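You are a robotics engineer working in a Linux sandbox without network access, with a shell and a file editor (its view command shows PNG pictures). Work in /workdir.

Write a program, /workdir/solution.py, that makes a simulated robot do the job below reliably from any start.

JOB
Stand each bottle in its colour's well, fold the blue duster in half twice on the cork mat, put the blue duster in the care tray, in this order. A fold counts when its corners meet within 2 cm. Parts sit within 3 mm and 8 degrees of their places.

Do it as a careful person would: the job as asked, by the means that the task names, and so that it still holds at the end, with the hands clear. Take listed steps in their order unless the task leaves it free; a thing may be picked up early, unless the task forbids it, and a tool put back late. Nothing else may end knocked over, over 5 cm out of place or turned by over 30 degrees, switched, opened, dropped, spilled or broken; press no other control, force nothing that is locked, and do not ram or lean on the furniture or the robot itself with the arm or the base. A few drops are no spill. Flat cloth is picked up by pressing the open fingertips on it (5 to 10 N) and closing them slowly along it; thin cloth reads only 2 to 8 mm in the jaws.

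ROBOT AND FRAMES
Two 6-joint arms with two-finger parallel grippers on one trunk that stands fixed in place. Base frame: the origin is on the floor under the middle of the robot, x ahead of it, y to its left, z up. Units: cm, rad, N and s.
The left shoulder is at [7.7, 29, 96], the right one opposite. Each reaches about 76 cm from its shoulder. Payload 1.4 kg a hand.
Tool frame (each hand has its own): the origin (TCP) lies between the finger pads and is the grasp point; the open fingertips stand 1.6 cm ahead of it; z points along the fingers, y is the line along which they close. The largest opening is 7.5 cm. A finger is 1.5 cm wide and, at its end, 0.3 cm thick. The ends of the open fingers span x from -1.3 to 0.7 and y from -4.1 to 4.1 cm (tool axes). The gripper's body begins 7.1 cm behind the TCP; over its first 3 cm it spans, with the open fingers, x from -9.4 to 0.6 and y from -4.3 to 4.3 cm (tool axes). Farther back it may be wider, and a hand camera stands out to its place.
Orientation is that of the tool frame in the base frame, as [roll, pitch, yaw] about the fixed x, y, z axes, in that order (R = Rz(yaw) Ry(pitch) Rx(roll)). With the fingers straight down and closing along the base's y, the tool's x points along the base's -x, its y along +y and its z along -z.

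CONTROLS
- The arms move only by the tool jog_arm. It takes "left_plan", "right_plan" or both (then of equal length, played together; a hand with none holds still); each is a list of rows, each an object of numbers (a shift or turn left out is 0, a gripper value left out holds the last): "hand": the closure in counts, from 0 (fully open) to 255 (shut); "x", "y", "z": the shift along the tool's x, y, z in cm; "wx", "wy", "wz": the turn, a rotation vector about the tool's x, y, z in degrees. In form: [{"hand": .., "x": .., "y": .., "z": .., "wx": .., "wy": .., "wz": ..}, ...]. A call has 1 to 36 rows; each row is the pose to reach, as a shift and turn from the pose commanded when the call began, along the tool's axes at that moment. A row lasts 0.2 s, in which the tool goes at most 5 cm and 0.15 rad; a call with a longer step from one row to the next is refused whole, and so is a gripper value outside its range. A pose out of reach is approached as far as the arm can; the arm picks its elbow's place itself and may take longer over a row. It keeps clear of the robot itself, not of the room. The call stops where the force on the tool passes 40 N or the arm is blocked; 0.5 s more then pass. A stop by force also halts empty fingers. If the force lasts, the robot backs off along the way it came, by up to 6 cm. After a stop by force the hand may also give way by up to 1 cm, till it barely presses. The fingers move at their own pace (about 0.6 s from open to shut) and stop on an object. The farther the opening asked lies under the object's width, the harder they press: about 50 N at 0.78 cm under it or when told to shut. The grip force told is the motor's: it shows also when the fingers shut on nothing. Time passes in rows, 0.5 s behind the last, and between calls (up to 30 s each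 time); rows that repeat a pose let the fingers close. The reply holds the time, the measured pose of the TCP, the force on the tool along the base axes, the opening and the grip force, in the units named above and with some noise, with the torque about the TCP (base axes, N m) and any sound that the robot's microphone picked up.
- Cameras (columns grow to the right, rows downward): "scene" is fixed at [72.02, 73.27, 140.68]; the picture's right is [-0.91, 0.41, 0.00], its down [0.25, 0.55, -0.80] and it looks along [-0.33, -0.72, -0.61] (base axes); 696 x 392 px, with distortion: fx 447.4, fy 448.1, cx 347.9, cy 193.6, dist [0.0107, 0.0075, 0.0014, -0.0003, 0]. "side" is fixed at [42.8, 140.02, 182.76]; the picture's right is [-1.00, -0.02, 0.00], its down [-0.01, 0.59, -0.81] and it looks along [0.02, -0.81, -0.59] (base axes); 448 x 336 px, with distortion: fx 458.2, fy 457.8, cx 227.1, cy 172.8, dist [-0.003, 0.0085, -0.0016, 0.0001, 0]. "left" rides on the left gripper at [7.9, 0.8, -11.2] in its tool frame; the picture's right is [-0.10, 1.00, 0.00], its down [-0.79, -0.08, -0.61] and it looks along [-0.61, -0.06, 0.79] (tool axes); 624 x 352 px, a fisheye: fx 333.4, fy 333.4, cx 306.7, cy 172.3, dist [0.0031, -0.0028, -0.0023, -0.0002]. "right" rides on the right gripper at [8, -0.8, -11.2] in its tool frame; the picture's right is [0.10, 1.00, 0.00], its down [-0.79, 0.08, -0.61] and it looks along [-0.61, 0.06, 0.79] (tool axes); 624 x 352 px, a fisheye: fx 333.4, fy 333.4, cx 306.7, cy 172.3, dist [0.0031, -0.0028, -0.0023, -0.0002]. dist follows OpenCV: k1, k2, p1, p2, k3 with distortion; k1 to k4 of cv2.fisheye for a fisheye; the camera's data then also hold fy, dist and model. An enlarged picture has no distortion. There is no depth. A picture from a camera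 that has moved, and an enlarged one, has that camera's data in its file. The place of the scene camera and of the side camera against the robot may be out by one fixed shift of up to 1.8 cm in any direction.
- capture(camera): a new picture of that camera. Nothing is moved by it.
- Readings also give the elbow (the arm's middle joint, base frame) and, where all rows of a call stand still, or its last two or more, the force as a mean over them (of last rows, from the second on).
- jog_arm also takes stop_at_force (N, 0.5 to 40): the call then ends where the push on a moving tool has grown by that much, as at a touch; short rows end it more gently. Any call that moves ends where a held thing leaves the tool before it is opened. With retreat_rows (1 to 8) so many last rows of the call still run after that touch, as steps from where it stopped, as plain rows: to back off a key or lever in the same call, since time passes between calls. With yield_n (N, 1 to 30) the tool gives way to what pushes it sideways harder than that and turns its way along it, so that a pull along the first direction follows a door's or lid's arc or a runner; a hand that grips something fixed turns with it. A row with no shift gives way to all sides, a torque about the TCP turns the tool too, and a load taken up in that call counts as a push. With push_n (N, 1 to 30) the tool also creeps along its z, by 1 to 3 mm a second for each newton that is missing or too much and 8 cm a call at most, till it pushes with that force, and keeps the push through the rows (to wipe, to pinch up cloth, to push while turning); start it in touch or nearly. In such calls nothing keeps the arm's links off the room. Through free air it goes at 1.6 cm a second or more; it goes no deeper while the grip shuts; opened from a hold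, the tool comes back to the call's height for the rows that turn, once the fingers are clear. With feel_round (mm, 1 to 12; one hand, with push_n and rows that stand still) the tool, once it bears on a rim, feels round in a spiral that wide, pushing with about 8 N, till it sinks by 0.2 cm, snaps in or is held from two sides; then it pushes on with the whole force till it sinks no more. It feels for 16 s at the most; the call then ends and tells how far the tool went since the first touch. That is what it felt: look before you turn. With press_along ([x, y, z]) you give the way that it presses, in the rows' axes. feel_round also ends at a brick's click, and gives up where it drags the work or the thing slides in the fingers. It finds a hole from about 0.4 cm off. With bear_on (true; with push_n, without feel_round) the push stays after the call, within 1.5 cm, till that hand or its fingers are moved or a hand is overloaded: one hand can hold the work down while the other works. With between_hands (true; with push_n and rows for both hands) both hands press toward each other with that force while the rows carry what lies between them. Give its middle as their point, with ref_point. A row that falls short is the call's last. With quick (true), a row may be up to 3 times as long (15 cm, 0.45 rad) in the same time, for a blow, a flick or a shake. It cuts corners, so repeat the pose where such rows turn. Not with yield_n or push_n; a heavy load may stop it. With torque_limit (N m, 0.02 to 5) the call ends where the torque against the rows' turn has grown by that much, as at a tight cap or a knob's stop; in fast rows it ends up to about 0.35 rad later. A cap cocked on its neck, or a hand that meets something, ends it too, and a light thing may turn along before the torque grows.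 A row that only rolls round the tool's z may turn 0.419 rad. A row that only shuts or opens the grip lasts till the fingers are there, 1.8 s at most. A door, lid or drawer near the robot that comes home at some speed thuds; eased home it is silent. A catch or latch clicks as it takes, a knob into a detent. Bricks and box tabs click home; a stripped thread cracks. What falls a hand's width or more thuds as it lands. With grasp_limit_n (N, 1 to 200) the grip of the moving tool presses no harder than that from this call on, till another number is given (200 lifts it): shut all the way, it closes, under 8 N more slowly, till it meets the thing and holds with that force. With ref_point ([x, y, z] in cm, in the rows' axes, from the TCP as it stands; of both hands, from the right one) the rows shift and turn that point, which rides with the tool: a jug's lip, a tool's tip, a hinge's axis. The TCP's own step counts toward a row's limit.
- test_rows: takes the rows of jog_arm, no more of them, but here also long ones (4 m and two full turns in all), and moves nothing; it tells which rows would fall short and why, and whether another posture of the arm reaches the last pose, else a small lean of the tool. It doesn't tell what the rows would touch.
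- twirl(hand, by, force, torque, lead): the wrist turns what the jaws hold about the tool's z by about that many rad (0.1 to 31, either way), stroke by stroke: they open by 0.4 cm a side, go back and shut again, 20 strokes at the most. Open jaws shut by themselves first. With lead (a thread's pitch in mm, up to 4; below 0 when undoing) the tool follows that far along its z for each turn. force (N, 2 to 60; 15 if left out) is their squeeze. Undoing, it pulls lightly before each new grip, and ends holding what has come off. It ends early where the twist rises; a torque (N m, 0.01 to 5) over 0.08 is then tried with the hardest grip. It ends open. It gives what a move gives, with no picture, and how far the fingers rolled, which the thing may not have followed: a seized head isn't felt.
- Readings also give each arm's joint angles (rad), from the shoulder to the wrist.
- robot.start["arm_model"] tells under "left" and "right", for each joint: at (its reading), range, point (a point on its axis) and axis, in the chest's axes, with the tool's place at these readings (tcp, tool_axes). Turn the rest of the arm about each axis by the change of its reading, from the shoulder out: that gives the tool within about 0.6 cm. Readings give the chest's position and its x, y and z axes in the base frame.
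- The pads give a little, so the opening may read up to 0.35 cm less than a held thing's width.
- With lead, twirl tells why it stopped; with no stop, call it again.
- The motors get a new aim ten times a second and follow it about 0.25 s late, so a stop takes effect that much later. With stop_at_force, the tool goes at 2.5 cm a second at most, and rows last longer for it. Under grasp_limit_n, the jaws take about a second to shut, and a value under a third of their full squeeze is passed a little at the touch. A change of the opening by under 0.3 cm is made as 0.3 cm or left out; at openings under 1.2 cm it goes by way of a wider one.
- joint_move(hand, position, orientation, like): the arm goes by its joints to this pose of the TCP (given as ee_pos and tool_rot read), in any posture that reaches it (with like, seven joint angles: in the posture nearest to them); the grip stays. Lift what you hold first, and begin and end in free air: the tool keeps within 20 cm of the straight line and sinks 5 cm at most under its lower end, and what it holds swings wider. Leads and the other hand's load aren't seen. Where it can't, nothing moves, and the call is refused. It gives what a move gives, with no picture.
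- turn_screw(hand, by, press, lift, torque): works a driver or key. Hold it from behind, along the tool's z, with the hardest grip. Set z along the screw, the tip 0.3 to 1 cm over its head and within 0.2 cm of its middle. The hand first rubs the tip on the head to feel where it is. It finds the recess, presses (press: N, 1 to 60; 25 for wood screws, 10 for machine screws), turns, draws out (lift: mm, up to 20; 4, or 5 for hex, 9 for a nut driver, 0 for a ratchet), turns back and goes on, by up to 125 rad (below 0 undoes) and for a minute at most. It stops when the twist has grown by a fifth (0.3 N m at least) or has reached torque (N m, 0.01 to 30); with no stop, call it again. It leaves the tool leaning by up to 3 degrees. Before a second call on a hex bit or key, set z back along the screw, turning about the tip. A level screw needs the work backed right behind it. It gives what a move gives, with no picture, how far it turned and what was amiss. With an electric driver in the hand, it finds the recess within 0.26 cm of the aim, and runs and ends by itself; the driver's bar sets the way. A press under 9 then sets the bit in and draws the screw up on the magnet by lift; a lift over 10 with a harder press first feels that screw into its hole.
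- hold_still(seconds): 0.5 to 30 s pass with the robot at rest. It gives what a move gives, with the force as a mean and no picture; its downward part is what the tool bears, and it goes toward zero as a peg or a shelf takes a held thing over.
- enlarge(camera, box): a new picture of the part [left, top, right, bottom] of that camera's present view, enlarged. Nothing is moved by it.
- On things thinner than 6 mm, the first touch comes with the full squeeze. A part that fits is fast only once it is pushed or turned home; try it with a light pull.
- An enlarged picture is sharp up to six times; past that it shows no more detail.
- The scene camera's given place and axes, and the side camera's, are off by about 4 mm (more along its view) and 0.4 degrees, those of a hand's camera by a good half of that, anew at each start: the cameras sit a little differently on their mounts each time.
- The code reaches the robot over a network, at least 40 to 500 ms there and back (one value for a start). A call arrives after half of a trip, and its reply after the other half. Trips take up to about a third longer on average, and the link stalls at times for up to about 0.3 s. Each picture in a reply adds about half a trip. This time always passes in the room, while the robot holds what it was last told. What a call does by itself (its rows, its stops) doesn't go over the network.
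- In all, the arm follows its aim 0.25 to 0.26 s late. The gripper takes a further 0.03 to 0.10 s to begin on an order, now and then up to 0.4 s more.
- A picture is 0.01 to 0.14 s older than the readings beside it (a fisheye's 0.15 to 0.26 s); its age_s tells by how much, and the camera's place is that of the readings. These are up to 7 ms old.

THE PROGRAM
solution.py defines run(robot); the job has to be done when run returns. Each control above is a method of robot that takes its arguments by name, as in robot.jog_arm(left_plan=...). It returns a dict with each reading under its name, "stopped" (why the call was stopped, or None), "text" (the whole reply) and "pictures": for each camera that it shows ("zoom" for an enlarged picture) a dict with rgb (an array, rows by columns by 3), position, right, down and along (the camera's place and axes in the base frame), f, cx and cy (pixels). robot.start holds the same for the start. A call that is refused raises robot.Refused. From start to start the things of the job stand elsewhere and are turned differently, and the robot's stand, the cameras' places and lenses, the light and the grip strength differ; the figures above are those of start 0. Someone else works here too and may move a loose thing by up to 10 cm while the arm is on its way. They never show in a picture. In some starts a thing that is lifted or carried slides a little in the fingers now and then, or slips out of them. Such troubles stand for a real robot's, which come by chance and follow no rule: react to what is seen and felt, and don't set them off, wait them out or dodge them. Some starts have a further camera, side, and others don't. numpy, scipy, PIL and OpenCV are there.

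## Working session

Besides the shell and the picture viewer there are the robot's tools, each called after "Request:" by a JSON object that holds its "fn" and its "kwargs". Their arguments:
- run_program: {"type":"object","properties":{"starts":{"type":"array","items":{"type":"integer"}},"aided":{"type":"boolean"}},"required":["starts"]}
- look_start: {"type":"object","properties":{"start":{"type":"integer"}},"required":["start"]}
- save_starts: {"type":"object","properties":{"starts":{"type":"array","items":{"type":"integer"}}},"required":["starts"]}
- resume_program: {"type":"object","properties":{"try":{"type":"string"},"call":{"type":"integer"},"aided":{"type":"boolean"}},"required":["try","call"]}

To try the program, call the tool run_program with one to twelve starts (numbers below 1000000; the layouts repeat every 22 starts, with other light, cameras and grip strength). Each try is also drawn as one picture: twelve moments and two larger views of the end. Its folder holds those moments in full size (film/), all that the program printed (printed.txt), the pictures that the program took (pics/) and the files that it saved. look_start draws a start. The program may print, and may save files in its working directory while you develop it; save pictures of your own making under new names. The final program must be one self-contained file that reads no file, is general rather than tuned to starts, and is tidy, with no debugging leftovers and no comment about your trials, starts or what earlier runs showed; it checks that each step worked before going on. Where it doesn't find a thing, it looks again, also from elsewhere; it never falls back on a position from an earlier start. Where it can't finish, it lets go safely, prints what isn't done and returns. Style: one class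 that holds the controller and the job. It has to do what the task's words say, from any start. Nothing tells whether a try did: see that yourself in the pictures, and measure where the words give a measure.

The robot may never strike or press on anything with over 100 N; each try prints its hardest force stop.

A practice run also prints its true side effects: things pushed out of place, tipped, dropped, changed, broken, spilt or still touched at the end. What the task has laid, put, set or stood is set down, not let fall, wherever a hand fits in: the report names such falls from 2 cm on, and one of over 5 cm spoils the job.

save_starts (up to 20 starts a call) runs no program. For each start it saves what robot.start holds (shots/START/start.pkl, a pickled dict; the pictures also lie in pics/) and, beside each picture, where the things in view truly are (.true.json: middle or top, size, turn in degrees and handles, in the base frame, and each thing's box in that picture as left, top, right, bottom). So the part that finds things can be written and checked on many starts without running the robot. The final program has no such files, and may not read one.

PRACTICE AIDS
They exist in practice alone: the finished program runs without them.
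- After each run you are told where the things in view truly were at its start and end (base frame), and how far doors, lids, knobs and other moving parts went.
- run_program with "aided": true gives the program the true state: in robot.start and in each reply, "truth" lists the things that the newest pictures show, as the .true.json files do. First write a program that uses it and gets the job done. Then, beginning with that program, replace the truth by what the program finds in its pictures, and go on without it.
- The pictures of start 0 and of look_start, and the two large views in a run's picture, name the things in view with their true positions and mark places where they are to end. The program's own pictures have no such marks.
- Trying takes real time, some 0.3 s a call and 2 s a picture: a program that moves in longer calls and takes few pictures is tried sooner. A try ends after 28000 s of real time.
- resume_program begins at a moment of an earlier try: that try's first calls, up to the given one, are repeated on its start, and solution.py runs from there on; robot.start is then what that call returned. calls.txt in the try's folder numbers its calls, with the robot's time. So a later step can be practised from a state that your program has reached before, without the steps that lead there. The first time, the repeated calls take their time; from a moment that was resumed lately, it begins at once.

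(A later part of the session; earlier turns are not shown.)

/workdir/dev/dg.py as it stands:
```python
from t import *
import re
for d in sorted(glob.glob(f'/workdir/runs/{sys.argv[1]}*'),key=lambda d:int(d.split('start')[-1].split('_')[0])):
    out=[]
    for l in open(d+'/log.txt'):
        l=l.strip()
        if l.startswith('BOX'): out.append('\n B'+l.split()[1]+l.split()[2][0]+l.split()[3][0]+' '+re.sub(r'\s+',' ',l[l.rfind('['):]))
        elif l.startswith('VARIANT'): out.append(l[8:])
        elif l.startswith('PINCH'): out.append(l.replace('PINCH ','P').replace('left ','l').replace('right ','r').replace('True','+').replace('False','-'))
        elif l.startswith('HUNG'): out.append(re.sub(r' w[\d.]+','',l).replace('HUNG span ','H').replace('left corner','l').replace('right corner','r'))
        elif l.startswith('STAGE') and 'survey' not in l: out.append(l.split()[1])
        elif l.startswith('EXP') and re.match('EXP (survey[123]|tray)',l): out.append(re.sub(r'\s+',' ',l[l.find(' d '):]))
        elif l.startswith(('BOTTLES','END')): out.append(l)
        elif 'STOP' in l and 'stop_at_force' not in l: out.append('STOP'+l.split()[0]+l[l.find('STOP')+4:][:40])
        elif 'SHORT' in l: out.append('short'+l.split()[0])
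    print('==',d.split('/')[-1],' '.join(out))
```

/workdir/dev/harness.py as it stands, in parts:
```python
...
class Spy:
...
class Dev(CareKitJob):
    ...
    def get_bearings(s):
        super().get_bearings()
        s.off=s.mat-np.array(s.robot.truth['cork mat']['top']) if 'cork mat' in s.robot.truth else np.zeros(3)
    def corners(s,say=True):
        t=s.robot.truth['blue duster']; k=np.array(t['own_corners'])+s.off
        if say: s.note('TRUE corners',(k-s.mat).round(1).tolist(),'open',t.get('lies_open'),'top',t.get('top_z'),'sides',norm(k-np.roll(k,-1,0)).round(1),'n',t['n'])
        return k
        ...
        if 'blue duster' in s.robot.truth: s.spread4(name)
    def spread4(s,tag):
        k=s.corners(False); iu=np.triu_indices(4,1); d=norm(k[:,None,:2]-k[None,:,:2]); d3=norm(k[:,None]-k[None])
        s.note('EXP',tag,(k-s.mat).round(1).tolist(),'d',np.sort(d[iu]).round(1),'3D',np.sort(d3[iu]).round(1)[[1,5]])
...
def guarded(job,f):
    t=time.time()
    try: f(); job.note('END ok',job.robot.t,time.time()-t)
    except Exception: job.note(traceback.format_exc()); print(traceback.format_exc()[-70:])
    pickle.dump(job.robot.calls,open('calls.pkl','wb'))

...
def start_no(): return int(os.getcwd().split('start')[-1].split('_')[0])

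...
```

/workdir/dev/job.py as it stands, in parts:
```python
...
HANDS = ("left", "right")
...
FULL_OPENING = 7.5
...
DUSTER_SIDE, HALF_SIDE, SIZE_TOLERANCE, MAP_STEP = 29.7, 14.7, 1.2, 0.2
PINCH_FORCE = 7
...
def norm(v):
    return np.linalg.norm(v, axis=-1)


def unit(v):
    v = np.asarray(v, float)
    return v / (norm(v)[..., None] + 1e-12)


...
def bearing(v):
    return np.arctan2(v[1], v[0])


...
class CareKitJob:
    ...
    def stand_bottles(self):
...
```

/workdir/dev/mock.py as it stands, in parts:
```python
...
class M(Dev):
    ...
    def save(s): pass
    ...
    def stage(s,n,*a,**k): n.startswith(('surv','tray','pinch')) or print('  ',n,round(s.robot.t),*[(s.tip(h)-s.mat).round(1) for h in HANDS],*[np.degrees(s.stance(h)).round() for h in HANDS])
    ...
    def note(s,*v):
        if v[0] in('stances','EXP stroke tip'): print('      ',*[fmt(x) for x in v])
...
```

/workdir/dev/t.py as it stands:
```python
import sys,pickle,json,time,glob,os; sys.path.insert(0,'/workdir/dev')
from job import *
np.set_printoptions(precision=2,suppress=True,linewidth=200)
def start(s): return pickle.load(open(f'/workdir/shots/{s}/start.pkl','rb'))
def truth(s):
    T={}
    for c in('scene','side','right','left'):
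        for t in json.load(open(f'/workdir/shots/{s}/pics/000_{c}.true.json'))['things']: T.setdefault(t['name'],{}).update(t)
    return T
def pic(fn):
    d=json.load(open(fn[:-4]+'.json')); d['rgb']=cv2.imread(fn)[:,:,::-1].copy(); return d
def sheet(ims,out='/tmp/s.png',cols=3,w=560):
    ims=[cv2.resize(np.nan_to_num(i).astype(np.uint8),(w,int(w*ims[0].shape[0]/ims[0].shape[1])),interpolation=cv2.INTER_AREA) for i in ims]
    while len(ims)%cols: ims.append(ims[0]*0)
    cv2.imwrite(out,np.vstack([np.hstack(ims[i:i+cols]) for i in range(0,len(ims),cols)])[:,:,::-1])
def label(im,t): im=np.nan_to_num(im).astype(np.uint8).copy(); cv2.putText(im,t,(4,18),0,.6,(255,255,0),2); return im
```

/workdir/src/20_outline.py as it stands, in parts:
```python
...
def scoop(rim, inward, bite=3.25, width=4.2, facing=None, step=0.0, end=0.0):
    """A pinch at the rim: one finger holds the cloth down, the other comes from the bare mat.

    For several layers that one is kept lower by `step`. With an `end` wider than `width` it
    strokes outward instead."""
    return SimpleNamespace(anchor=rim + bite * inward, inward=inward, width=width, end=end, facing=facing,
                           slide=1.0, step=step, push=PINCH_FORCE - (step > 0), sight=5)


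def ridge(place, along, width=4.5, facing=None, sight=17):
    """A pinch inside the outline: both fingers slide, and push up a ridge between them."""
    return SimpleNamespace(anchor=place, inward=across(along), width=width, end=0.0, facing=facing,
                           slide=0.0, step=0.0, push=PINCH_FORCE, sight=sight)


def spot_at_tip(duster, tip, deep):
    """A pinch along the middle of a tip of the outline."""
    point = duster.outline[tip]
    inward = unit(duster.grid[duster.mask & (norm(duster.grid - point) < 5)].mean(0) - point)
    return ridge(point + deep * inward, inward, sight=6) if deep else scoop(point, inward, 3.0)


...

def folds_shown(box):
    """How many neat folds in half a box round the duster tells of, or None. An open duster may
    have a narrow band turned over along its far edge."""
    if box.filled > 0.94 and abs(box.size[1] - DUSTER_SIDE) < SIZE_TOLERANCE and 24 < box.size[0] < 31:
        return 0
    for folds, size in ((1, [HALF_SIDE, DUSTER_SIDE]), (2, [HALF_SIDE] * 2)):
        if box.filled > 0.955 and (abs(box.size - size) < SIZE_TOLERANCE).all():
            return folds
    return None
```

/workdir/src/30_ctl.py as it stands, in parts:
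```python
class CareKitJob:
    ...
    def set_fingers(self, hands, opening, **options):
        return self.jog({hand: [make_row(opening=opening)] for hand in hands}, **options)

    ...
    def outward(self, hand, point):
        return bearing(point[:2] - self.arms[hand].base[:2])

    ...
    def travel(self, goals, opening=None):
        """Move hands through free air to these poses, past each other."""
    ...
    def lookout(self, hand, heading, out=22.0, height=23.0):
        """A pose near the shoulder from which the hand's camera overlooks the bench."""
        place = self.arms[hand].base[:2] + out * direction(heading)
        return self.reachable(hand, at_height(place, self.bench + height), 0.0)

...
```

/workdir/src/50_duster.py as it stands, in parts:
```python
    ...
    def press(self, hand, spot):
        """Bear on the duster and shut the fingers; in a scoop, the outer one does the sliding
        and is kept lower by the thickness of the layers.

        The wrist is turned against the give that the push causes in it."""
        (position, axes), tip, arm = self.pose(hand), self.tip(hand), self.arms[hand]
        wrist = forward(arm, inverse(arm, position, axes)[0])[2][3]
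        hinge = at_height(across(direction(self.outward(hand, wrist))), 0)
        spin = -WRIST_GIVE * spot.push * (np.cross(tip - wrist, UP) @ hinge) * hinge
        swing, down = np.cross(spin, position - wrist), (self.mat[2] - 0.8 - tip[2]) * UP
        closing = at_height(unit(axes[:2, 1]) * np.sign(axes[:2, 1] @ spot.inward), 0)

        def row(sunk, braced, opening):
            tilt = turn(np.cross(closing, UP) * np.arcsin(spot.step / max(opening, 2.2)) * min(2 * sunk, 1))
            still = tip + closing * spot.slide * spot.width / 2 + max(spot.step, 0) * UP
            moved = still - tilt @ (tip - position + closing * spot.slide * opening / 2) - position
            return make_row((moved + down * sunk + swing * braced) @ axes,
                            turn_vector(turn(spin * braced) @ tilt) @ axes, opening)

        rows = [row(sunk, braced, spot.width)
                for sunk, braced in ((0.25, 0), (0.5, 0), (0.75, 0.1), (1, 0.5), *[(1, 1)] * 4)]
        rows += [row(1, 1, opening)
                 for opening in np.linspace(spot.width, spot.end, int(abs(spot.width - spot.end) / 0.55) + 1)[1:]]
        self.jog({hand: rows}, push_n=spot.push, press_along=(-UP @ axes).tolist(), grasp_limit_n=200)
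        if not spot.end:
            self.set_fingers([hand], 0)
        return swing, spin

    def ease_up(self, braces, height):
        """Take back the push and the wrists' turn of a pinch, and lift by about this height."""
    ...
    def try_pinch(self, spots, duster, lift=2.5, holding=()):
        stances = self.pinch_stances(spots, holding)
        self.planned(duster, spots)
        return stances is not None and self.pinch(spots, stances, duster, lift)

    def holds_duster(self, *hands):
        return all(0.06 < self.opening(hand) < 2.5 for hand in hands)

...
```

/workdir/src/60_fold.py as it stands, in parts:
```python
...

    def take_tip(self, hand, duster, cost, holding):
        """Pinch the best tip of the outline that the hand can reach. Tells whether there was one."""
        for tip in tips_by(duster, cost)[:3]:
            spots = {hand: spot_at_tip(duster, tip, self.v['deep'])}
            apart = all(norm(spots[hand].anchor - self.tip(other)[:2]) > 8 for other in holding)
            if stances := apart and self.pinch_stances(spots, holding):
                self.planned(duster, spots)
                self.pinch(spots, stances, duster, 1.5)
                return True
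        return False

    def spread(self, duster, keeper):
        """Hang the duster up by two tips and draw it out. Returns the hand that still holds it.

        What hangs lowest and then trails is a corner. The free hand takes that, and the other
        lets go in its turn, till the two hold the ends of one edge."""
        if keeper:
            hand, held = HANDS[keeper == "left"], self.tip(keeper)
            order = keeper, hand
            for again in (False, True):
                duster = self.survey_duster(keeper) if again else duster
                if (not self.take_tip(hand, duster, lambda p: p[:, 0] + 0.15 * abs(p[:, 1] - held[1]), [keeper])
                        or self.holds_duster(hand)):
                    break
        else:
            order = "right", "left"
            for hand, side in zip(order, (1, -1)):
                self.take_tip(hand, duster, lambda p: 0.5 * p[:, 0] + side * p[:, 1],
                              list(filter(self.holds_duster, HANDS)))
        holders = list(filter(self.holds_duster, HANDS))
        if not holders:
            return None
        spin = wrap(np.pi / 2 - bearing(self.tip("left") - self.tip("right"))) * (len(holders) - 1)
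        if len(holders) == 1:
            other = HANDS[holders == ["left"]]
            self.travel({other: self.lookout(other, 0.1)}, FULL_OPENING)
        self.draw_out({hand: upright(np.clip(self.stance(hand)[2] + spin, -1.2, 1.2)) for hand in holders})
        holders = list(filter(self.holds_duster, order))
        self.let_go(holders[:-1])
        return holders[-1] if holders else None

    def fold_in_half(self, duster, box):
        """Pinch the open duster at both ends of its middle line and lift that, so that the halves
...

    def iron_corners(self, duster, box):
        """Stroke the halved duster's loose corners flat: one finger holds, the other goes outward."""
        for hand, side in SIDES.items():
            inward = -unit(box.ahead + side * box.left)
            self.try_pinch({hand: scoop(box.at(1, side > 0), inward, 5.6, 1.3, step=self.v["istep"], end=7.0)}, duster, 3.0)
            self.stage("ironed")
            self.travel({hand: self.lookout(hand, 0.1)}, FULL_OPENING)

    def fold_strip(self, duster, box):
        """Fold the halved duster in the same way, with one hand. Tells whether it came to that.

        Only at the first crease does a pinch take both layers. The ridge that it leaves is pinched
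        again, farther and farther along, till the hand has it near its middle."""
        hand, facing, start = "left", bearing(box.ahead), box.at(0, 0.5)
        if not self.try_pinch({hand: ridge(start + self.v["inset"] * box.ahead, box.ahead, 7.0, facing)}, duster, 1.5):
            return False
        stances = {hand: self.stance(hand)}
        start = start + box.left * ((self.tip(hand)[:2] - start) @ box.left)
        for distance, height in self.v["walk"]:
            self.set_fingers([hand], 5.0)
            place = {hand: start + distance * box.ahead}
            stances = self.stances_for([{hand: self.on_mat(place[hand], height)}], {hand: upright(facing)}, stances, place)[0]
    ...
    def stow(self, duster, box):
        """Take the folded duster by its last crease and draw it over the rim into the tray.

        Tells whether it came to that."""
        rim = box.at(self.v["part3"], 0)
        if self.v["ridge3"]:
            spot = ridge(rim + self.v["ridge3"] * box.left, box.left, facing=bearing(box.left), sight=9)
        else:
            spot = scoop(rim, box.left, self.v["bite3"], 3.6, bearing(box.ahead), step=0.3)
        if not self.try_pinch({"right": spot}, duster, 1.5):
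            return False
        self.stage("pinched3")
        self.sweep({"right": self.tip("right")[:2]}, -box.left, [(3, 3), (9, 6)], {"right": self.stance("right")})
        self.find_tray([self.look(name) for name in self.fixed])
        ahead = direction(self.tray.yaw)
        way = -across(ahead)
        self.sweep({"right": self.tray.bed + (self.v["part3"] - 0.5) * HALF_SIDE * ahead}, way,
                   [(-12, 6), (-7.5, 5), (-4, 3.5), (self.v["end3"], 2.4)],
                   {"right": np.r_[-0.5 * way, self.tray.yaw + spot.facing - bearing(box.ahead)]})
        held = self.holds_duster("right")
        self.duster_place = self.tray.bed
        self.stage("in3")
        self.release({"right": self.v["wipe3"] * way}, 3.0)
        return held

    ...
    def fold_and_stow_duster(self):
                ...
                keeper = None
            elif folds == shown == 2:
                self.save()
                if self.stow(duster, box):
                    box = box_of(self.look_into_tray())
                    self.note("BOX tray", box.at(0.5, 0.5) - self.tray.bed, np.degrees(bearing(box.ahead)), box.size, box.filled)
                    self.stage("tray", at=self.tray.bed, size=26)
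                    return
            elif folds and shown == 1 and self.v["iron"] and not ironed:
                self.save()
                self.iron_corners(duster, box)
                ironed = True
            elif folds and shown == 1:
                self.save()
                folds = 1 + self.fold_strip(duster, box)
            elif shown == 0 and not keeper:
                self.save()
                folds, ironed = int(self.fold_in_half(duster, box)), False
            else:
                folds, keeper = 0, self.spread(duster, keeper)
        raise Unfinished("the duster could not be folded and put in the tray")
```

```bash
cd /workdir/runs; for d in 083* 084* 085* 086_start66 086_start69 086_start76; do echo == $d; grep -h -E 'VARIANT|^EXP|^BOX [12t]|PINCH walk|STAGE (pinched2|hung2)' $d/log.txt | grep -v -E 'survey0|ironed|pinched1|hung1' | cut -c1-190 | tail -17; done; tail -3 086_start69/log.txt | cut -c1-200;  tail -30 086_start69/printed.txt; ls 086_start69 086_start69/film
```

```text
== 083_start45
EXP walk {}
EXP begin ((-4.90, 9.30, 0.10), (-5.00, -19.50, 0.60), (-5.00, -20.10, 0.70), (-5.60, 8.10, 1.00)) d [ 0.6  1.4 27.6 28.2 28.8 29.4] 3D [ 1.7 29.4]
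EXP r1 ((-7.40, 8.40, 0.10), (-7.50, -18.80, 0.60), (-7.80, -19.00, 0.70), (-8.10, 7.00, 1.00)) d [ 0.4  1.6 25.8 26.  27.2 27.4] 3D [ 1.8 27.4]
EXP open ((-7.40, 8.40, 0.10), (-7.50, -18.80, 0.60), (-7.80, -19.00, 0.70), (-8.10, 7.00, 1.00)) d [ 0.4  1.6 25.8 26.  27.2 27.4] 3D [ 1.8 27.4]
EXP tip [-0.07 -0.05  0.88]
EXP w 0.38
EXP r2 ((-8.40, 6.70, 0.10), (-8.20, -17.20, 0.60), (-8.50, -17.30, 0.50), (-8.90, 5.30, 1.00)) d [ 0.3  1.5 22.5 22.6 23.9 24. ] 3D [ 1.7 24. ]
EXP open ((-8.40, 6.70, 0.10), (-8.20, -17.20, 0.60), (-8.50, -17.40, 0.60), (-8.90, 5.30, 1.00)) d [ 0.4  1.5 22.5 22.7 23.9 24.1] 3D [ 1.7 24.1]
EXP tip [0.06 0.02 0.89]
EXP w 0.35
EXP r2 ((-7.50, 4.00, 0.10), (-7.60, -15.30, 0.50), (-7.60, -14.70, 0.60), (-8.10, 2.40, 1.40)) d [ 0.6  1.7 17.1 17.7 18.7 19.3] 3D [ 2.1 19.3]
EXP hung ((-8.10, -3.30, 7.70), (-8.60, -5.60, 6.90), (-7.20, -5.90, 8.10), (-8.70, -1.30, 9.00)) d [1.4 2.1 2.4 2.8 4.3 4.8] 3D [2.5 4.9]
EXP drawn ((-7.00, -10.10, 0.10), (-8.50, -11.00, 0.10), (-5.70, -11.80, 0.10), (-7.70, -11.00, 1.30)) d [0.8 1.1 1.7 2.1 2.2 2.9] 3D [1.7 2.9]
EXP box [-12.75 -17.81] 4.90 [14.7 15.4] 0.99 2
EXP fold2 ((-7.10, -10.00, 0.10), (-8.50, -10.90, 0.10), (-5.70, -11.60, 0.10), (-7.70, -10.90, 1.40)) d [0.8 1.1 1.7 2.1 2.1 2.9] 3D [1.7 2.9]
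== 084_start45
EXP walk {walk: ((5, 1.20, 5), (9.50, 1.50, 5))}
EXP begin ((-4.90, 9.30, 0.10), (-5.00, -19.50, 0.60), (-5.00, -20.10, 0.70), (-5.60, 8.10, 1.00)) d [ 0.6  1.4 27.6 28.2 28.8 29.4] 3D [ 1.7 29.4]
EXP r1 ((-7.40, 8.30, 0.10), (-7.60, -18.50, 0.60), (-7.80, -18.80, 0.70), (-8.10, 6.80, 1.00)) d [ 0.4  1.7 25.3 25.6 26.8 27.1] 3D [ 1.9 27.1]
EXP tip [-0.08  0.02  1.15]
EXP w 0.38
EXP r2 ((-7.20, 7.60, 0.10), (-7.50, -17.70, 0.70), (-7.80, -17.90, 0.70), (-7.90, 6.10, 1.00)) d [ 0.4  1.7 23.8 24.  25.3 25.5] 3D [ 1.9 25.5]
EXP tip [-0.01  0.03  1.47]
EXP w 0.38
EXP r2 ((-6.50, 6.60, 0.10), (-6.70, -16.70, 0.60), (-6.90, -16.70, 0.70), (-7.30, 5.30, 1.10)) d [ 0.2  1.5 22.  22.  23.3 23.3] 3D [ 1.8 23.3]
EXP hung ((-6.00, 5.00, 4.20), (-5.20, 4.50, 4.30), (-5.10, 4.00, 4.60), (-6.80, 6.70, 5.60)) d [0.5 0.9 1.3 1.9 2.7 3.2] 3D [0.9 3.3]
EXP drawn ((-5.00, 0.80, 0.10), (-5.30, 0.00, 0.10), (-5.10, -0.60, 0.10), (-6.00, 0.10, 1.10)) d [0.6 0.7 0.9 1.1 1.2 1.4] 3D [0.9 1.6]
EXP box [-12.1   -5.84] -1.55 [14.32 14.52] 1.01 2
EXP fold2 ((-5.00, 0.90, 0.10), (-5.30, 0.10, 0.10), (-5.00, -0.60, 0.10), (-6.00, 0.10, 1.10)) d [0.7 0.8 0.9 1.2 1.3 1.5] 3D [0.9 1.6]
== 085_start45
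EXP walk {l1: 4, walk: ((8.50, 1.20, 6))}
EXP begin ((-4.90, 9.30, 0.10), (-5.00, -19.50, 0.60), (-5.00, -20.10, 0.70), (-5.60, 8.10, 1.00)) d [ 0.6  1.4 27.6 28.2 28.8 29.4] 3D [ 1.7 29.4]
EXP r1 ((-7.90, 7.50, 0.10), (-7.90, -17.60, 0.60), (-8.10, -17.90, 0.70), (-8.50, 6.00, 1.00)) d [ 0.4  1.6 23.6 23.9 25.1 25.4] 3D [ 1.8 25.4]
EXP tip [-0.1   0.08  1.12]
EXP w 0.90
EXP r2 ((-7.50, 6.80, 0.10), (-7.80, -17.50, 0.80), (-6.90, -16.10, 0.90), (-8.10, 5.10, 1.10)) d [ 1.7  1.8 21.2 22.6 22.9 24.3] 3D [ 2.1 24.3]
EXP hung ((-7.60, 6.90, 0.10), (-10.70, -8.80, 1.20), (-5.10, 6.30, 6.20), (-7.50, 7.20, 5.70)) d [ 0.3  2.6  2.6 16.  16.1 16.3] 3D [ 5.6 16.9]
EXP drawn ((-7.50, 7.00, 0.10), (-10.60, -9.10, 1.20), (-4.60, -1.10, 0.10), (-5.00, -0.90, 0.80)) d [ 0.4  8.3  8.6  9.9 10.  16.4] 3D [ 8.3 16.4]
EXP box [-10.56  -3.16] -2.60 [11.49 19.7 ] 0.89 None
EXP fold2 ((-7.50, 7.00, 0.10), (-10.50, -9.40, 0.10), (-4.50, -0.80, 0.10), (-4.50, -0.60, 0.90)) d [ 0.2  8.2  8.4 10.5 10.7 16.7] 3D [ 8.2 16.7]
== 086_start66
VARIANT {iron: 1}
BOX 1 None 1 [-18.61 -20.04] -1.57 [14.12 29.97] 1.01
EXP survey1 ((-4.60, 9.80, 0.10), (-4.90, -19.20, 0.70), (-4.50, -20.00, 0.70), (-4.80, 8.10, 1.30)) d [ 0.9  1.7 27.3 28.1 29.  29.8] 3D [ 2.1 29.8]
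BOX 1 None 1 [-19.1  -19.62] -2.25 [14.41 29.48] 1.00
EXP survey1 ((-4.50, 9.40, 0.10), (-4.80, -19.00, 0.20), (-4.60, -19.80, 0.20), (-3.80, 8.60, 1.30)) d [ 0.8  1.1 27.6 28.4 28.4 29.2] 3D [ 1.6 29.2]
PINCH walk 0.34
PINCH walk 0.38
STAGE pinched2 262 [-9.2 -5.   2.4] [-25.8 -49.7  21. ]
EXP pinched2 ((-6.40, 6.60, 0.10), (-6.40, -17.00, 0.30), (-6.30, -17.20, 0.50), (-6.20, 5.90, 1.40)) d [ 0.2  0.7 22.9 23.1 23.6 23.8] 3D [ 1.5 23.8]
STAGE hung2 265 [-8.4  3.2 17.6] [-25.8 -49.7  21. ]
EXP hung2 ((-5.00, 2.30, 5.00), (-4.80, 1.70, 5.40), (-4.10, 0.80, 6.00), (-4.70, 4.60, 6.00)) d [0.6 1.1 1.7 2.3 2.9 3.8] 3D [1.3 3.8]
BOX 2 None 2 [-18.84 -14.39] -6.23 [14.42 14.96] 1.00
EXP survey2 ((-3.50, -0.50, 0.10), (-4.20, -1.80, 0.10), (-3.30, -2.40, 0.10), (-3.50, -0.90, 1.40)) d [0.4 1.1 1.1 1.5 1.5 1.9] 3D [1.4 2. ]
EXP pinched3 ((-3.50, -0.50, 0.10), (-4.10, -1.70, 0.10), (-3.20, -2.30, 0.10), (-3.50, -1.00, 1.40)) d [0.5 0.9 1.1 1.3 1.3 1.8] 3D [1.3 1.9]
EXP in3 ((-3.10, -34.70, 0.40), (-2.50, -35.40, 0.40), (-1.90, -35.90, 0.40), (-3.30, -35.50, 2.30)) d [0.8 0.8 0.8 0.9 1.5 1.7] 3D [0.9 2.4]
BOX tray [-0.01 -1.27] 7.59 [16.44 17.24] 0.98
EXP tray ((-3.10, -34.70, 0.40), (-2.50, -35.30, 0.40), (-1.90, -35.90, 0.40), (-3.30, -35.50, 2.30)) d [0.8 0.8 0.8 0.8 1.5 1.7] 3D [0.8 2.4]
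== 086_start69
VARIANT {iron: 1, walk: ((4, 1.10), (7.30, 1.60), (10, 2.00)), ridge3: 0.50}
BOX 1 None 1 [-11.74 -19.75] 0.00 [14.2 29.4] 1.00
EXP survey1 ((2.10, 9.60, 0.50), (-0.20, 7.80, 0.10), (2.10, -19.40, 0.10), (1.20, -18.10, 1.30)) d [ 1.6  2.9 25.9 27.3 27.7 29. ] 3D [ 2.9 29. ]
BOX 1 None 1 [-11.88 -19.37] 0.00 [14.2 29. ] 1.00
EXP survey1 ((2.00, 9.70, 0.40), (-0.80, 7.90, 0.10), (1.80, -19.40, 0.10), (1.90, -18.90, 1.00)) d [ 0.5  3.3 26.9 27.4 28.6 29.1] 3D [ 3.3 29.1]
PINCH walk 0.35
PINCH walk 0.32
PINCH walk 0.32
STAGE pinched2 353 [-2.  -4.2  2.8] [-19.8 -44.2  21.1]
EXP pinched2 ((0.50, 7.30, 1.30), (-1.40, 6.70, 1.00), (-0.10, -16.20, 0.10), (-0.10, -15.80, 1.00)) d [ 0.4  2.  22.5 22.9 23.1 23.5] 3D [ 2.  23.5]
STAGE hung2 356 [-1.7  3.2 17.6] [-19.8 -44.2  21.1]
EXP hung2 ((1.10, 5.30, 4.80), (0.60, 3.90, 4.40), (1.90, 3.10, 4.40), (1.90, 1.70, 5.60)) d [1.4 1.5 1.5 2.3 2.6 3.7] 3D [1.5 3.8]
== 086_start76
VARIANT {iron: 1, walk: ((4, 1.10), (7.30, 1.60), (10, 2.00)), ridge3: 0.50}
BOX 1 None 1 [ -7.62 -19.66] 0.00 [14.4 29.2] 1.00
EXP survey1 ((6.60, -19.60, 0.80), (5.80, -19.90, 0.10), (5.70, 9.70, 0.20), (4.80, 7.10, 0.60)) d [ 0.9  2.8 26.8 27.  29.3 29.6] 3D [ 2.8 29.6]
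BOX 1 None 1 [ -8.07 -19.21] -1.01 [14.46 28.67] 1.00
EXP survey1 ((6.50, -19.50, 0.60), (5.70, -19.60, 0.10), (5.70, 9.40, 0.20), (5.90, 7.60, 2.10)) d [ 0.8  1.8 27.1 27.2 28.9 29. ] 3D [ 2.6 29. ]
PINCH walk 0.34
PINCH walk 0.34
PINCH walk 0.34
STAGE pinched2 301 [ 1.9 -4.8  2.8] [-15.5 -44.7  21. ]
EXP pinched2 ((4.30, -16.80, 0.60), (4.10, -16.80, 0.10), (3.90, 7.00, 0.20), (3.50, 5.30, 2.20)) d [ 0.2  1.7 22.1 22.1 23.8 23.8] 3D [ 2.7 23.8]
STAGE hung2 304 [ 2.4  3.3 17.6] [-15.5 -44.7  21. ]
EXP hung2 ((5.50, 2.50, 4.70), (5.20, 4.00, 4.20), (5.30, 4.50, 4.30), (5.50, 6.30, 7.00)) d [0.5 1.5 1.8 2.  2.3 3.8] 3D [1.6 4.4]
    raise Unfinished("the duster could not be folded and put in the tray")
job.Unfinished: the duster could not be folded and put in the tray

")
job.Unfinished: the duster could not be folded and put in the tray

086_start69:
calls.pkl
calls.txt
ck267.pkl
ck306.pkl
ck327.pkl
film
film.png
log.txt
map151.pkl
map185.pkl
map212.pkl
map220.pkl
map258.pkl
map266.pkl
map305.pkl
map326.pkl
pics
printed.txt
solution.py

086_start69/film:
00_0s.png
01_32s.png
02_50s.png
03_82s.png
04_106s.png
05_138s.png
06_171s.png
07_237s.png
08_298s.png
09_413s.png
10_485s.png
11_540s.png
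```

```bash
cd /workdir/dev; cat tops.py; python3 dg.py 082 | sed -e 's/Pinch//' | cut -c1-150 | awk '/^==/{p=($2 ~ /start(44|48|49|54|65)$/)} p' | head -90; python3 tops.py 082_start48:0:8,082_start49:0:8,082_start65:0:8 8
```

```text
from t import *
import re,pickle
# top views of maps: tops.py run:first:last,... (indices of maps) 
ims=[]
for r in sys.argv[1].split(','):
    r,a,z=r.split(':'); d=glob.glob(f'/workdir/runs/{r}*')[0]
    for i,f in list(enumerate(sorted(glob.glob(d+'/map*.pkl'))))[int(a):int(z)]:
        m=pickle.load(open(f,'rb')); k=m['corners']; mask=np.unpackbits(m['mask'])[:np.prod(m['shape'])].reshape(m['shape'])>0
        g=plane_grid(m['mat'][:2],34,MAP_STEP); b=box_of(make_map(g,mask,mask&False,[]))
        im=np.clip(cv2.imdecode(m['tops'][0],1)*1.25,0,255).astype(np.uint8)
        P=lambda p:tuple(int(x) for x in (p[:2]-m['mat'][:2])*10+340)
        for c in k if k is not None else []: cv2.circle(im,P(c),4,(255,0,0) if c[2]-m['mat'][2]>.17 else (255,255,0),1)
        for h,p in m.get('spots',{}).items(): cv2.line(im,P(p['anchor']),P(p['anchor']-p['inward']*p['width']),(0,255,0) if h=='left' else (255,0,255),2)
        c=np.array(P(b.at(.5,.5))).clip(190,490); im=im[c[1]-190:c[1]+190,c[0]-190:c[0]+190]
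        ims.append(label(np.ascontiguousarray(im.transpose(1,0,2)[::-1,::-1]),f'{d[-2:]}.{i} {b.size[0]:.1f}x{b.size[1]:.1f}'))
cols=int(sys.argv[2]); sheet(ims,cols=cols,w=1440//cols)
== 082_start44 {back: 0, flips: 0, lax: 1, part: 0.50, dx: 0.80, bite2: 3.00, short: 4.00, crimp: 0, part3: 0.50, bite3: 1.30, x3: 0.00, end3: 6.00, w
 B0NN [ 9.4 17.82] 0.76 short#135 P+ rw0.18 P+ lw0.4 short#144 H37.1 l1 d2.0 r3 d2.5 
 B0lN [13.96 29.16] 0.83 P+ rw0.2 H23.9 l1 d1.8 r0 d0.6 
 B0rN [24.72 27.69] 0.88 P+ lw0.18 H24.7 l3 d0.6 r0 d0.6 
 B0lN [25.81 23.84] 0.95 P+ rw0.13 H27.2 l3 d0.8 r2 d0.5 
 B0rN [27.13 29.62] 0.97 
 B0N0 [29.19 29.42] 0.96 P+ lw0.2 rw0.22 pinched1 hung1 
 B1N1 [14.43 30. ] 1.01  d [ 0.9 1.3 27.6 27.9 28.2 28.5] 3D [ 1.3 28.5] P+ lw0.88 pinched2 placed2 
 B2NN [15.1 22.6] 0.84  d [ 0.9 1.2 2. 18.5 19.2 19.4] 3D [ 1.3 19.5] P+ rw0.22 P+ lw0.22 H27.8 l3 d9.6 r1 d2.2 
 B0lN [21.93 26.08] 0.84 P+ rw0.18 H28.9 l3 d9.7 r2 d1.0 
 B0rN [12.62 24.92] 0.72 P+ lw0.29 H21.8 l1 d2.5 r2 d1.0 
 B0lN [29.14 29.08] 0.92 
 B0NN [29.3 29.1] 0.95 P+ rw0.22 P+ lw0.2 H24.4 l0 d1.2 r3 d1.6 
 B0lN [26.37 28.45] 0.96 
 B0NN [26.12 29.28] 0.97 P+ rw0.22 P+ lw0.29 H25.2 l1 d0.3 r2 d2.2
== 082_start48 {back: 1, flips: 0, lax: 1, part: 0.65, dx: 0.50, bite2: 3.00, short: 4.00, crimp: 0, part3: 0.50, bite3: 1.30, x3: 0.00, end3: 6.00, w
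 B0NN [ 8.41 19.87] 0.91 P+ lw0.14 H0.0 l1 d6.2 
 B0lN [26.62 9.06] 0.84 P+ rw0.2 H26.2 l1 d7.5 r2 d2.2 
 B0rN [18.08 28.16] 0.89 P+ lw0.17 H29.5 l0 d1.5 r2 d2.1 
 B0lN [19.99 22.28] 0.74 P+ rw0.17 H23.2 l0 d1.4 r1 d1.6 
 B0rN [28.94 25.38] 0.95 
 B0NN [29.19 25.17] 0.96 P+ rw0.2 P+ lw0.28 H26.1 l3 d0.7 r2 d1.6 
 B0lN [26.51 28.92] 0.95 
 B0NN [25.9 29.56] 0.99 P- lw0.2 rw0.0 
 B0NN [25.73 29.54] 0.98 P+ rw0.28 P+ lw0.2 H24.9 l0 d0.3 r1 d1.6 
 B0lN [26.49 29.31] 0.96 
 B0NN [26.45 29.44] 1.00 P+ lw0.28 rw0.14 H27.8 l3 d1.0 r2 d1.1 drawn 
 B0NN [27.96 29.42] 0.98 P+ rw0.22 P+ lw0.22 H26.5 l3 d1.1 r2 d1.4 
 B0lN [24.93 29.49] 0.97 
 B0NN [25.01 29.71] 1.00 P+ lw0.17 rw0.22 H26.7 l0 d0.2 r1 d1.9 drawn
== 082_start49 {back: 1, flips: 1, lax: 1, part: 0.65, dx: 0.50, bite2: 3.00, short: 4.00, crimp: 1, part3: 0.50, bite3: 1.30, x3: 0.00, end3: 6.00, w
 B0NN [ 7.97 19.2 ] 0.90 P+ rw0.36 short#112 P- lw4.2 H0.0 r3 d7.5 
 B0rN [23.77 11.68] 0.86 P+ lw0.3 H30.8 l1 d0.9 r3 d8.1 
 B0lN [20.59 27.66] 0.85 short#150 short#152 short#153 P- rw4.18 short#158 short#160 P+ rw0.18 H23.8 l1 d0.9 r0 d2.1 
 B0r0 [29.21 29.03] 0.97 
 B0N0 [29.34 29.14] 1.00 P+ lw0.18 rw0.24 H27.1 l2 d0.2 r3 d1.0 drawn 
 B0NN [27.1 29.79] 1.00 P+ rw0.18 P+ lw0.2 H26.4 l2 d1.5 r3 d2.0 
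 B0lN [24.67 29.41] 0.98 
 B0NN [25.06 29.74] 0.98 P+ lw0.22 rw0.18 H25.7 l1 d0.8 r0 d0.2 drawn 
 B0NN [27.93 29.54] 0.99 P+ rw0.22 P+ lw0.8 H26.0 l1 d0.9 r0 d1.7 
 B0lN [24.67 29.6 ] 0.99 
 B0NN [25.05 29.65] 1.00 P+ rw0.28 P+ lw0.24 H25.6 l2 d1.3 r3 d0.4 
 B0lN [24.6 29.2] 0.98 
 B0NN [24.8 29. ] 0.99 P+ rw0.26 P+ lw0.32 H25.2 l1 d0.5 r0 d0.5 
 B0lN [24.68 29.37] 0.96
== 082_start54 {back: 0, flips: 0, lax: 1, part: 0.65, dx: 0.50, bite2: 2.20, short: 3.40, crimp: 1, part3: 0.50, bite3: 1.30, x3: 0.00, end3: 6.00, w
 B0NN [ 7.62 19.55] 0.81 P+ rw0.84 P+ lw0.34 H29.2 l1 d1.0 r3 d6.7 
 B0lN [15.65 23.75] 0.70 P+ rw0.19 H16.5 l1 d0.9 r0 d1.8 
 B0rN [18.08 22.52] 0.71 P+ lw0.19 H22.3 l3 d1.3 r0 d1.6 
 B0lN [25.58 26.82] 0.94 
 B0NN [26.12 27.63] 0.94 P+ lw0.19 rw0.23 H25.8 l2 d0.4 r1 d1.4 drawn 
 B0NN [25.1 29.18] 0.99 P+ rw0.19 P+ lw0.23 H21.9 l3 d0.4 r0 d2.4 
 B0lN [28.02 30.23] 0.93 
 B0N0 [29.32 29.4 ] 0.98 P+ lw0.23 rw0.23 pinched1 hung1 
 B1N1 [14.4 29.6] 0.99  d [ 1.4 2.2 26.5 26.6 28.4 28.5] 3D [ 2.4 28.5] short#262 short#264 P- lw0.0 
 B1N1 [14.43 29.46] 0.99  d [ 1.3 2.2 26.1 27. 28. 28.9] 3D [ 2.4 28.9] short#276 short#278 P- lw0.0 
 B1N1 [14.47 29.5 ] 0.99  d [ 1.9 2.2 25.8 27.4 27.7 29.3] 3D [ 2.4 29.3] short#290 short#292 P- lw0.0 
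 B1N1 [14.65 29.43] 0.98  d [ 2.2 2.6 24.7 26.5 27. 28.9] 3D [ 2.6 28.9] short#304 short#306 P+ lw0.15 pinched2 placed2 STOP#312 stopped in row 6 (lef
 B2N2 [14.8 15.4] 1.00  d [ 0.9 2.2 3.2 11.6 12.4 14.5] 3D [ 2.4 14.5] P+ lw0.23 crimping 
 B3N2 [14.8 15.6] 0.97  d [ 1.3 2.1 3.4 10.9 12. 13.7] 3D [ 2.1 13.7] P+ rw0.57 pinched3 in3 
 Btray[- [17.72 18.44] 0.94 tray  d [ 1.1 2.2 3.3 11.7 12.5 14.3] 3D [ 2.2 14.3] END ok 575.80 1755.77
== 082_start65 {back: 1, flips: 1, lax: 1, part: 0.65, dx: 0.50, bite2: 2.20, short: 3.40, crimp: 1, part3: 0.50, bite3: 1.30, x3: 0.00, end3: 6.00, w
 B0NN [11.4 21.4] 0.89 P+ rw0.22 P+ lw0.22 H30.0 l1 d4.2 r3 d5.2 
 B0lN [24. 22.17] 0.66 P+ rw0.19 H19.7 l1 d4.0 r0 d0.3 
 B0rN [15.58 27.76] 0.72 P+ lw0.22 H23.4 l3 d0.8 r0 d0.1 
 B0lN [26.64 17.67] 0.73 P+ rw0.8 H39.6 l3 d0.8 r1 d1.6 
 B0rN [16.48 32.38] 0.70 P+ lw0.13 H25.9 l0 d0.5 r1 d2.1 
 B0lN [26.53 29.18] 1.00 
 B0NN [26.66 29.3 ] 1.01 P+ lw0.22 rw0.19 H25.5 l3 d1.2 r2 d0.7 drawn 
 B0NN [27.6 29.6] 0.97 P+ rw0.19 P+ lw0.19 H26.1 l3 d2.1 r2 d0.4 
 B0lN [25.89 29.71] 0.97 
 B0NN [25.97 29.61] 0.98 P+ lw0.16 rw0.19 H27.3 l0 d0.3 r1 d0.6 drawn 
 B0N0 [28.52 29.53] 1.00 P+ lw0.22 rw0.22 pinched1 hung1 
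 B1N1 [14.69 29.46] 0.99  d [ 0.6 4.6 27.3 27.8 28.5 29. ] 3D [ 4.6 29. ] P+ lw0.16 pinched2 placed2 
 B2NN [14.6 21. ] 0.91  d [ 0.8 3.7 4.4 14.2 18. 18.6] 3D [ 3.8 18.7] P+ rw0.26 P+ lw0.22 H25.9 l3 d10.9 r1 d3.6 
 B0lN [20.6 26.62] 0.77 P+ rw0.16 H29.1 l0 d6.4 r2 d0.5
```

View /tmp/s.png

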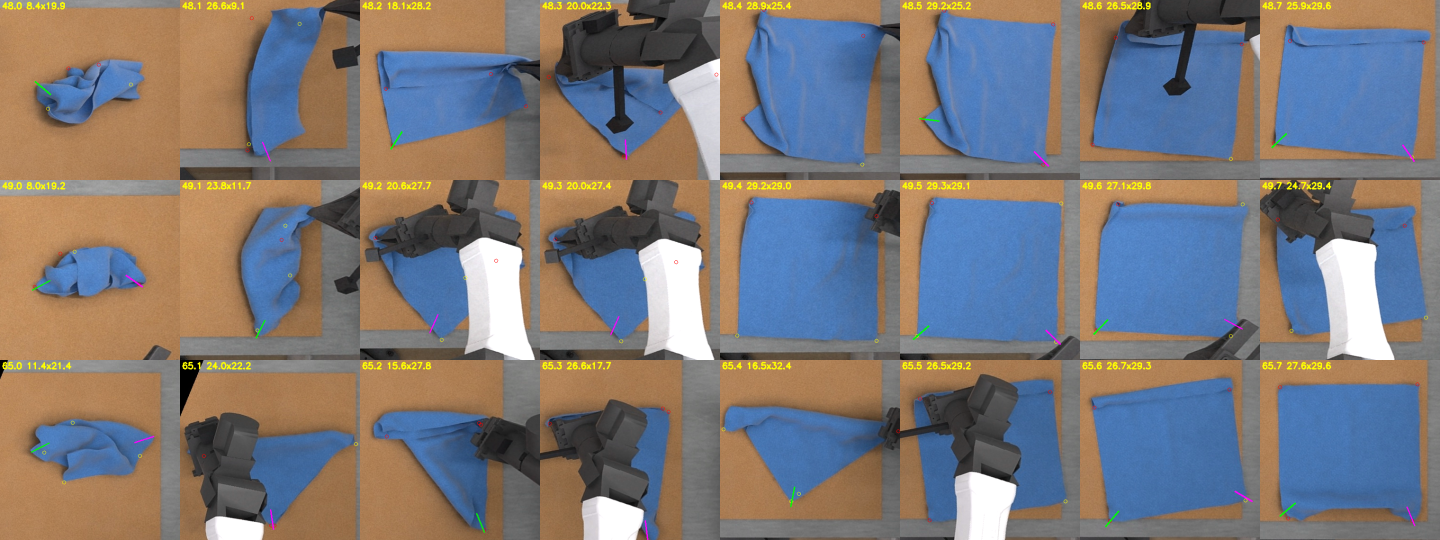

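```bash
cd /workdir; mkdir -p bak/src_086; cp src/*.py dev/b.py bak/src_086/; python3 - <<'E'
import re
def sub(fn,a,b,n=1):
    s=open(fn).read(); assert s.count(a)>=1,(fn,a); open(fn,'w').write(s.replace(a,b) if n==0 else s.replace(a,b,n))
O,D,F='src/20_outline.py','src/50_duster.py','src/60_fold.py'
sub(O,'''def spot_at_tip(duster, tip, deep):
    """A pinch along the middle of a tip of the outline."""''','''def spot_at_tip(duster, tip, bite):
    """A pinch along the middle of a tip of the outline."""''')
sub(O,"return ridge(point + deep * inward, inward, sight=6) if deep else scoop(point, inward, 3.0)","return scoop(point, inward, bite, bite + 1.2)")
sub(O,'''def folds_shown(box):''','''def shortfall(duster, box, shares):
    """How far the outline stays behind a corner of its box, and the way in from that corner."""
    inward = unit(np.array([box.ahead, box.left]).T @ (0.5 - np.array(shares)))
    return ((duster.outline - box.at(*shares)) @ inward).min(), inward


def folds_shown(box):''')
sub(F,"spot_at_tip(duster, tip, self.v['deep'])","spot_at_tip(duster, tip, self.v['bite'] if keeper else self.v['bite0'])")
sub(F,"def take_tip(self, hand, duster, cost, holding):","def take_tip(self, hand, duster, cost, holding, keeper=None):")
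sub(F,'''                if (not self.take_tip(hand, duster, lambda p: p[:, 0] + 0.15 * abs(p[:, 1] - held[1]), [keeper])
                        or self.holds_duster(hand)):
                    break
''','''                if (not self.take_tip(hand, duster, lambda p: p[:, 0] + 0.15 * abs(p[:, 1] - held[1]), [keeper], keeper)
                        or self.holds_duster(hand)):
                    break
            if not self.holds_duster(hand):
                return None
''')
s=open(F).read()
a=s.index('    def iron_corners'); b=s.index('    def fold_strip')
s=s[:a]+'''    def iron_corners(self, duster, box):
        """Stroke the open duster's curled corners flat: one finger holds, the other goes outward."""
        for shares in ((1, 1), (1, 0), (0, 1), (0, 0)):
            hand, (short, inward) = HANDS[1 - shares[1]], shortfall(duster, box, shares)
            self.short(box, shares, short, "before")
            if short > self.v["short"]:
                start = max(5.6, 2 * short + 1.5)
                for stop, push, dwell in self.v["irons"]:
                    spot = scoop(box.at(*shares), inward, start, 1.3, step=self.v["istep"], end=min(start - stop, 7.3))
                    spot.push, spot.dwell = push, dwell
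                    self.try_pinch({hand: spot}, duster, 3.0)
                    self.stage("ironed", at=box.at(*shares), size=16)
                    self.short(box, shares, short, (stop, push, dwell))
                self.travel({hand: self.lookout(hand, 0.1)}, FULL_OPENING)

'''+s[b:]
s=s.replace('hand, facing, start = "left", bearing(box.ahead), box.at(0, 0.5)','hand, facing, start = "left", bearing(box.ahead), box.at(0, 0.5) + self.v["bias2"] * box.left')
s=s.replace('''            elif folds and shown == 1 and self.v["iron"] and not ironed:
                self.save()
                self.iron_corners(duster, box)
                ironed = True
''','')
s=s.replace('''            elif shown == 0 and not keeper:
                self.save()
                folds, ironed = int(self.fold_in_half(duster, box)), False
            else:
                folds, keeper = 0, self.spread(duster, keeper)''','''            elif shown == 0 and not keeper and not ironed:
                self.save()
                self.iron_corners(duster, box)
                ironed = True
            elif shown == 0 and not keeper:
                folds = int(self.fold_in_half(duster, box))
            else:
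                folds, ironed, keeper = 0, False, self.spread(duster, keeper)''')
s=s.replace('''        if self.v["ridge3"]:
            spot = ridge(rim + self.v["ridge3"] * box.left, box.left, facing=bearing(box.left), sight=9)
        else:
            spot = scoop(''','''        spot = scoop(''')
open(F,'w').write(s)
sub(O,"push=PINCH_FORCE - (step > 0), sight=5)","push=PINCH_FORCE - (step > 0), sight=5, dwell=0)")
sub(O,"push=PINCH_FORCE, sight=sight)","push=PINCH_FORCE, sight=sight, dwell=0)")
sub(O,"if box.filled > 0.94 and abs(box.size[1] - DUSTER_SIDE) < SIZE_TOLERANCE and 24 < box.size[0] < 31:","if box.filled > 0.94 and 27.5 < box.size[1] < 31 and 24 < box.size[0] < 31:")
sub(D,'''            self.set_fingers([hand], 0)
        return swing, spin''','''            self.set_fingers([hand], 0)
        if spot.dwell:
            self.state = self.robot.hold_still(seconds=spot.dwell)
        return swing, spin''')
sub('dev/harness.py',"    def spread4(s,tag):",'''    def short(s,box,shares,short,tag):
        if 'blue duster' not in s.robot.truth: return
        k=s.corners(False); c=box.at(*shares); j=norm(k[:,:2]-c).argmin(); o=k[(j+2)%4]; sg=np.array(shares)*2-1
        d=(c-k[j,:2])@np.array([box.ahead,box.left]).T*sg
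        s.note('SHORT_','NF'[shares[0]]+'RL'[shares[1]],f'c{j}',tag,'seen',short,'true',d.round(1),'z',k[j,2]-s.mat[2],'diag',norm((k[j]-o)[:2]))
    def spread4(s,tag):''')
E
sed -i "s/'SHORT_'/'CURL'/" dev/harness.py
cat > dev/b.py <<'E'
import sys; sys.path.insert(0,'/workdir/dev')
from harness import *
BASE=dict(bite0=3.0,bite=3.0,short=.9,irons=None,istep=-.1,inset=.4,bias2=.6,walk=[(5,1.2),(9.5,1.5)],lean2=.3,part3=.55,bite3=1.5,end3=6.,wipe3=1.5,until=560)
ORDER=[88,89,90,91,92,93,94,95,96,97,98,99]
def variant(st):
    v=dict(BASE); i=ORDER.index(st)
    v.update([dict(bite=2.9),dict(bite=2.3,bite0=2.6),dict(bite=1.8,bite0=2.3)][i%3])
    v.update(irons=[[(.7,7,0),(.7,7,8)],[(.7,7,8),(.7,14,2)],[(-1.4,7,0),(1.5,7,8)],[(-1.4,12,0),(-1.4,12,0)]][i//3])
    return v
def run(robot):
    j=Dev(Spy(robot)); st=start_no(); j.rounds=16; j.v=variant(st); j.note('VARIANT',{k:x for k,x in j.v.items() if x!=BASE[k]})
    def f():
        j.get_bearings()
        try: j.stand_bottles()
        except Unfinished as e: j.note('BOTTLES',str(e)); return
        j.fold_and_stow_duster()
    guarded(j,f)
E
sh dev/build.sh; cat dev/mock.py; python3 -c "
import sys; sys.path.insert(0,'dev'); import b"
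```

```text
"""Dry run of the duster steps on an ideal robot, with synthetic maps."""
from harness import *
import glob
class Fake:
    def __init__(s,st): s.st=dict(st); s.f=open('/tmp/mock.log','w'); s.n=0; s.truth={}; s.t=0; s.calls=[]
    def jog_arm(s,**k):
        s.n+=1; rows=0
        for h in HANDS:
            if h+'_plan' in k:
                P=k[h+'_plan']; rows=len(P); r=P[-1]; R=Rotation.from_euler('xyz',s.st[h+'_tool_rot']).as_matrix()
                d=np.array([r['x'],r['y'],r['z']])
                if 'stop_at_force' in k: d=d*0.11
                s.st[h+'_ee_pos']=(np.array(s.st[h+'_ee_pos'])+R@d).tolist()
                s.st[h+'_tool_rot']=Rotation.from_matrix(R@turn(np.radians([r['wx'],r['wy'],r['wz']]))).as_euler('xyz').tolist()
                if 'hand' in r: s.st[h+'_gripper_width']=max(.2,7.5*(1-r['hand']/255))
        s.t+=.2*rows+.7; s.st=dict(s.st,stopped=None,text=''); return s.st
class M(Dev):
    def look(s,n): return s.views[n]
    def look_closer(s,n,p): return s.views[n]
    def shift_seen(s,*a): return np.zeros(2)
    def save(s): pass
    def planned(s,*a): pass
    def find_tray(s,*a): return True
    def stage(s,n,*a,**k): n.startswith(('surv','tray','pinch')) or print('  ',n,round(s.robot.t),*[(s.tip(h)-s.mat).round(1) for h in HANDS],*[np.degrees(s.stance(h)).round() for h in HANDS])
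    def move(s,paths,*a,**k):
        w=min(s.margin(h,p) for h in paths for p in paths[h]); n=len(next(iter(paths.values())))
        g=min(s.gaps({h:paths[h][i] for h in paths}).min() for i in range(n))
        if w<0.04 or g<2: print('     tight: margin %.2f gap %.1f'%(w,g),[f.name for f in traceback.extract_stack()[-5:-1]])
        return super().move(paths,*a,**k)
    def note(s,*v):
        if v[0] in('stances','EXP stroke tip'): print('      ',*[fmt(x) for x in v])
    def look_at_duster(s,hands):
        g=plane_grid(s.duster_place,34,.2); w=s.work_place(); P=s.script.pop(0)
        if len(P)==2: c,size=P; P=np.array(c)+(SQUARE+.5)*size
        mask=cv2.fillPoly(np.zeros(g.shape[:2],np.uint8),[((np.array(P)+w-g[0,0])/.2).round().astype(np.int32)],1)>0
        return make_map(g,mask,mask&False,[])
def dry(v,ck='018_start4',mat=None):
    j=restore(M,sorted(glob.glob(f'/workdir/runs/{ck}/ck*'),key=lambda f:int(f.split('ck')[-1][:-4]))[0]); j.robot=Fake(j.state); j.v=v; j.rounds=9
    if mat is not None:
        d=np.array(mat)-j.mat[:2]; j.mat[:2]+=d; j.tray.bed+=d; j.tray.middle+=d; j.duster_place=j.mat[:2].copy()
        for b in j.bottles.values(): b[:2]+=d
    tb=j.tray.bed-j.work_place()
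    j.script=[((1,0),(20,26.4)),((1,0),(25,29.4)),((0,0),(29.4,29.4)),*[((1.5,0),(14.6,29.4))]*(1+v['iron']),((1.5,4),(14.7,14.7)),(tb-7.5,(14.7,14.7))]
    t=time.time(); j.fold_and_stow_duster(); print('sim',round(j.robot.t),'cpu %.1f'%(time.time()-t))
if __name__=='__main__':
    from b import BASE
    for m in eval(sys.argv[1]): print('MAT',m); dry(dict(BASE,until=1e9,**eval(sys.argv[2])),'053_start11',m)
```

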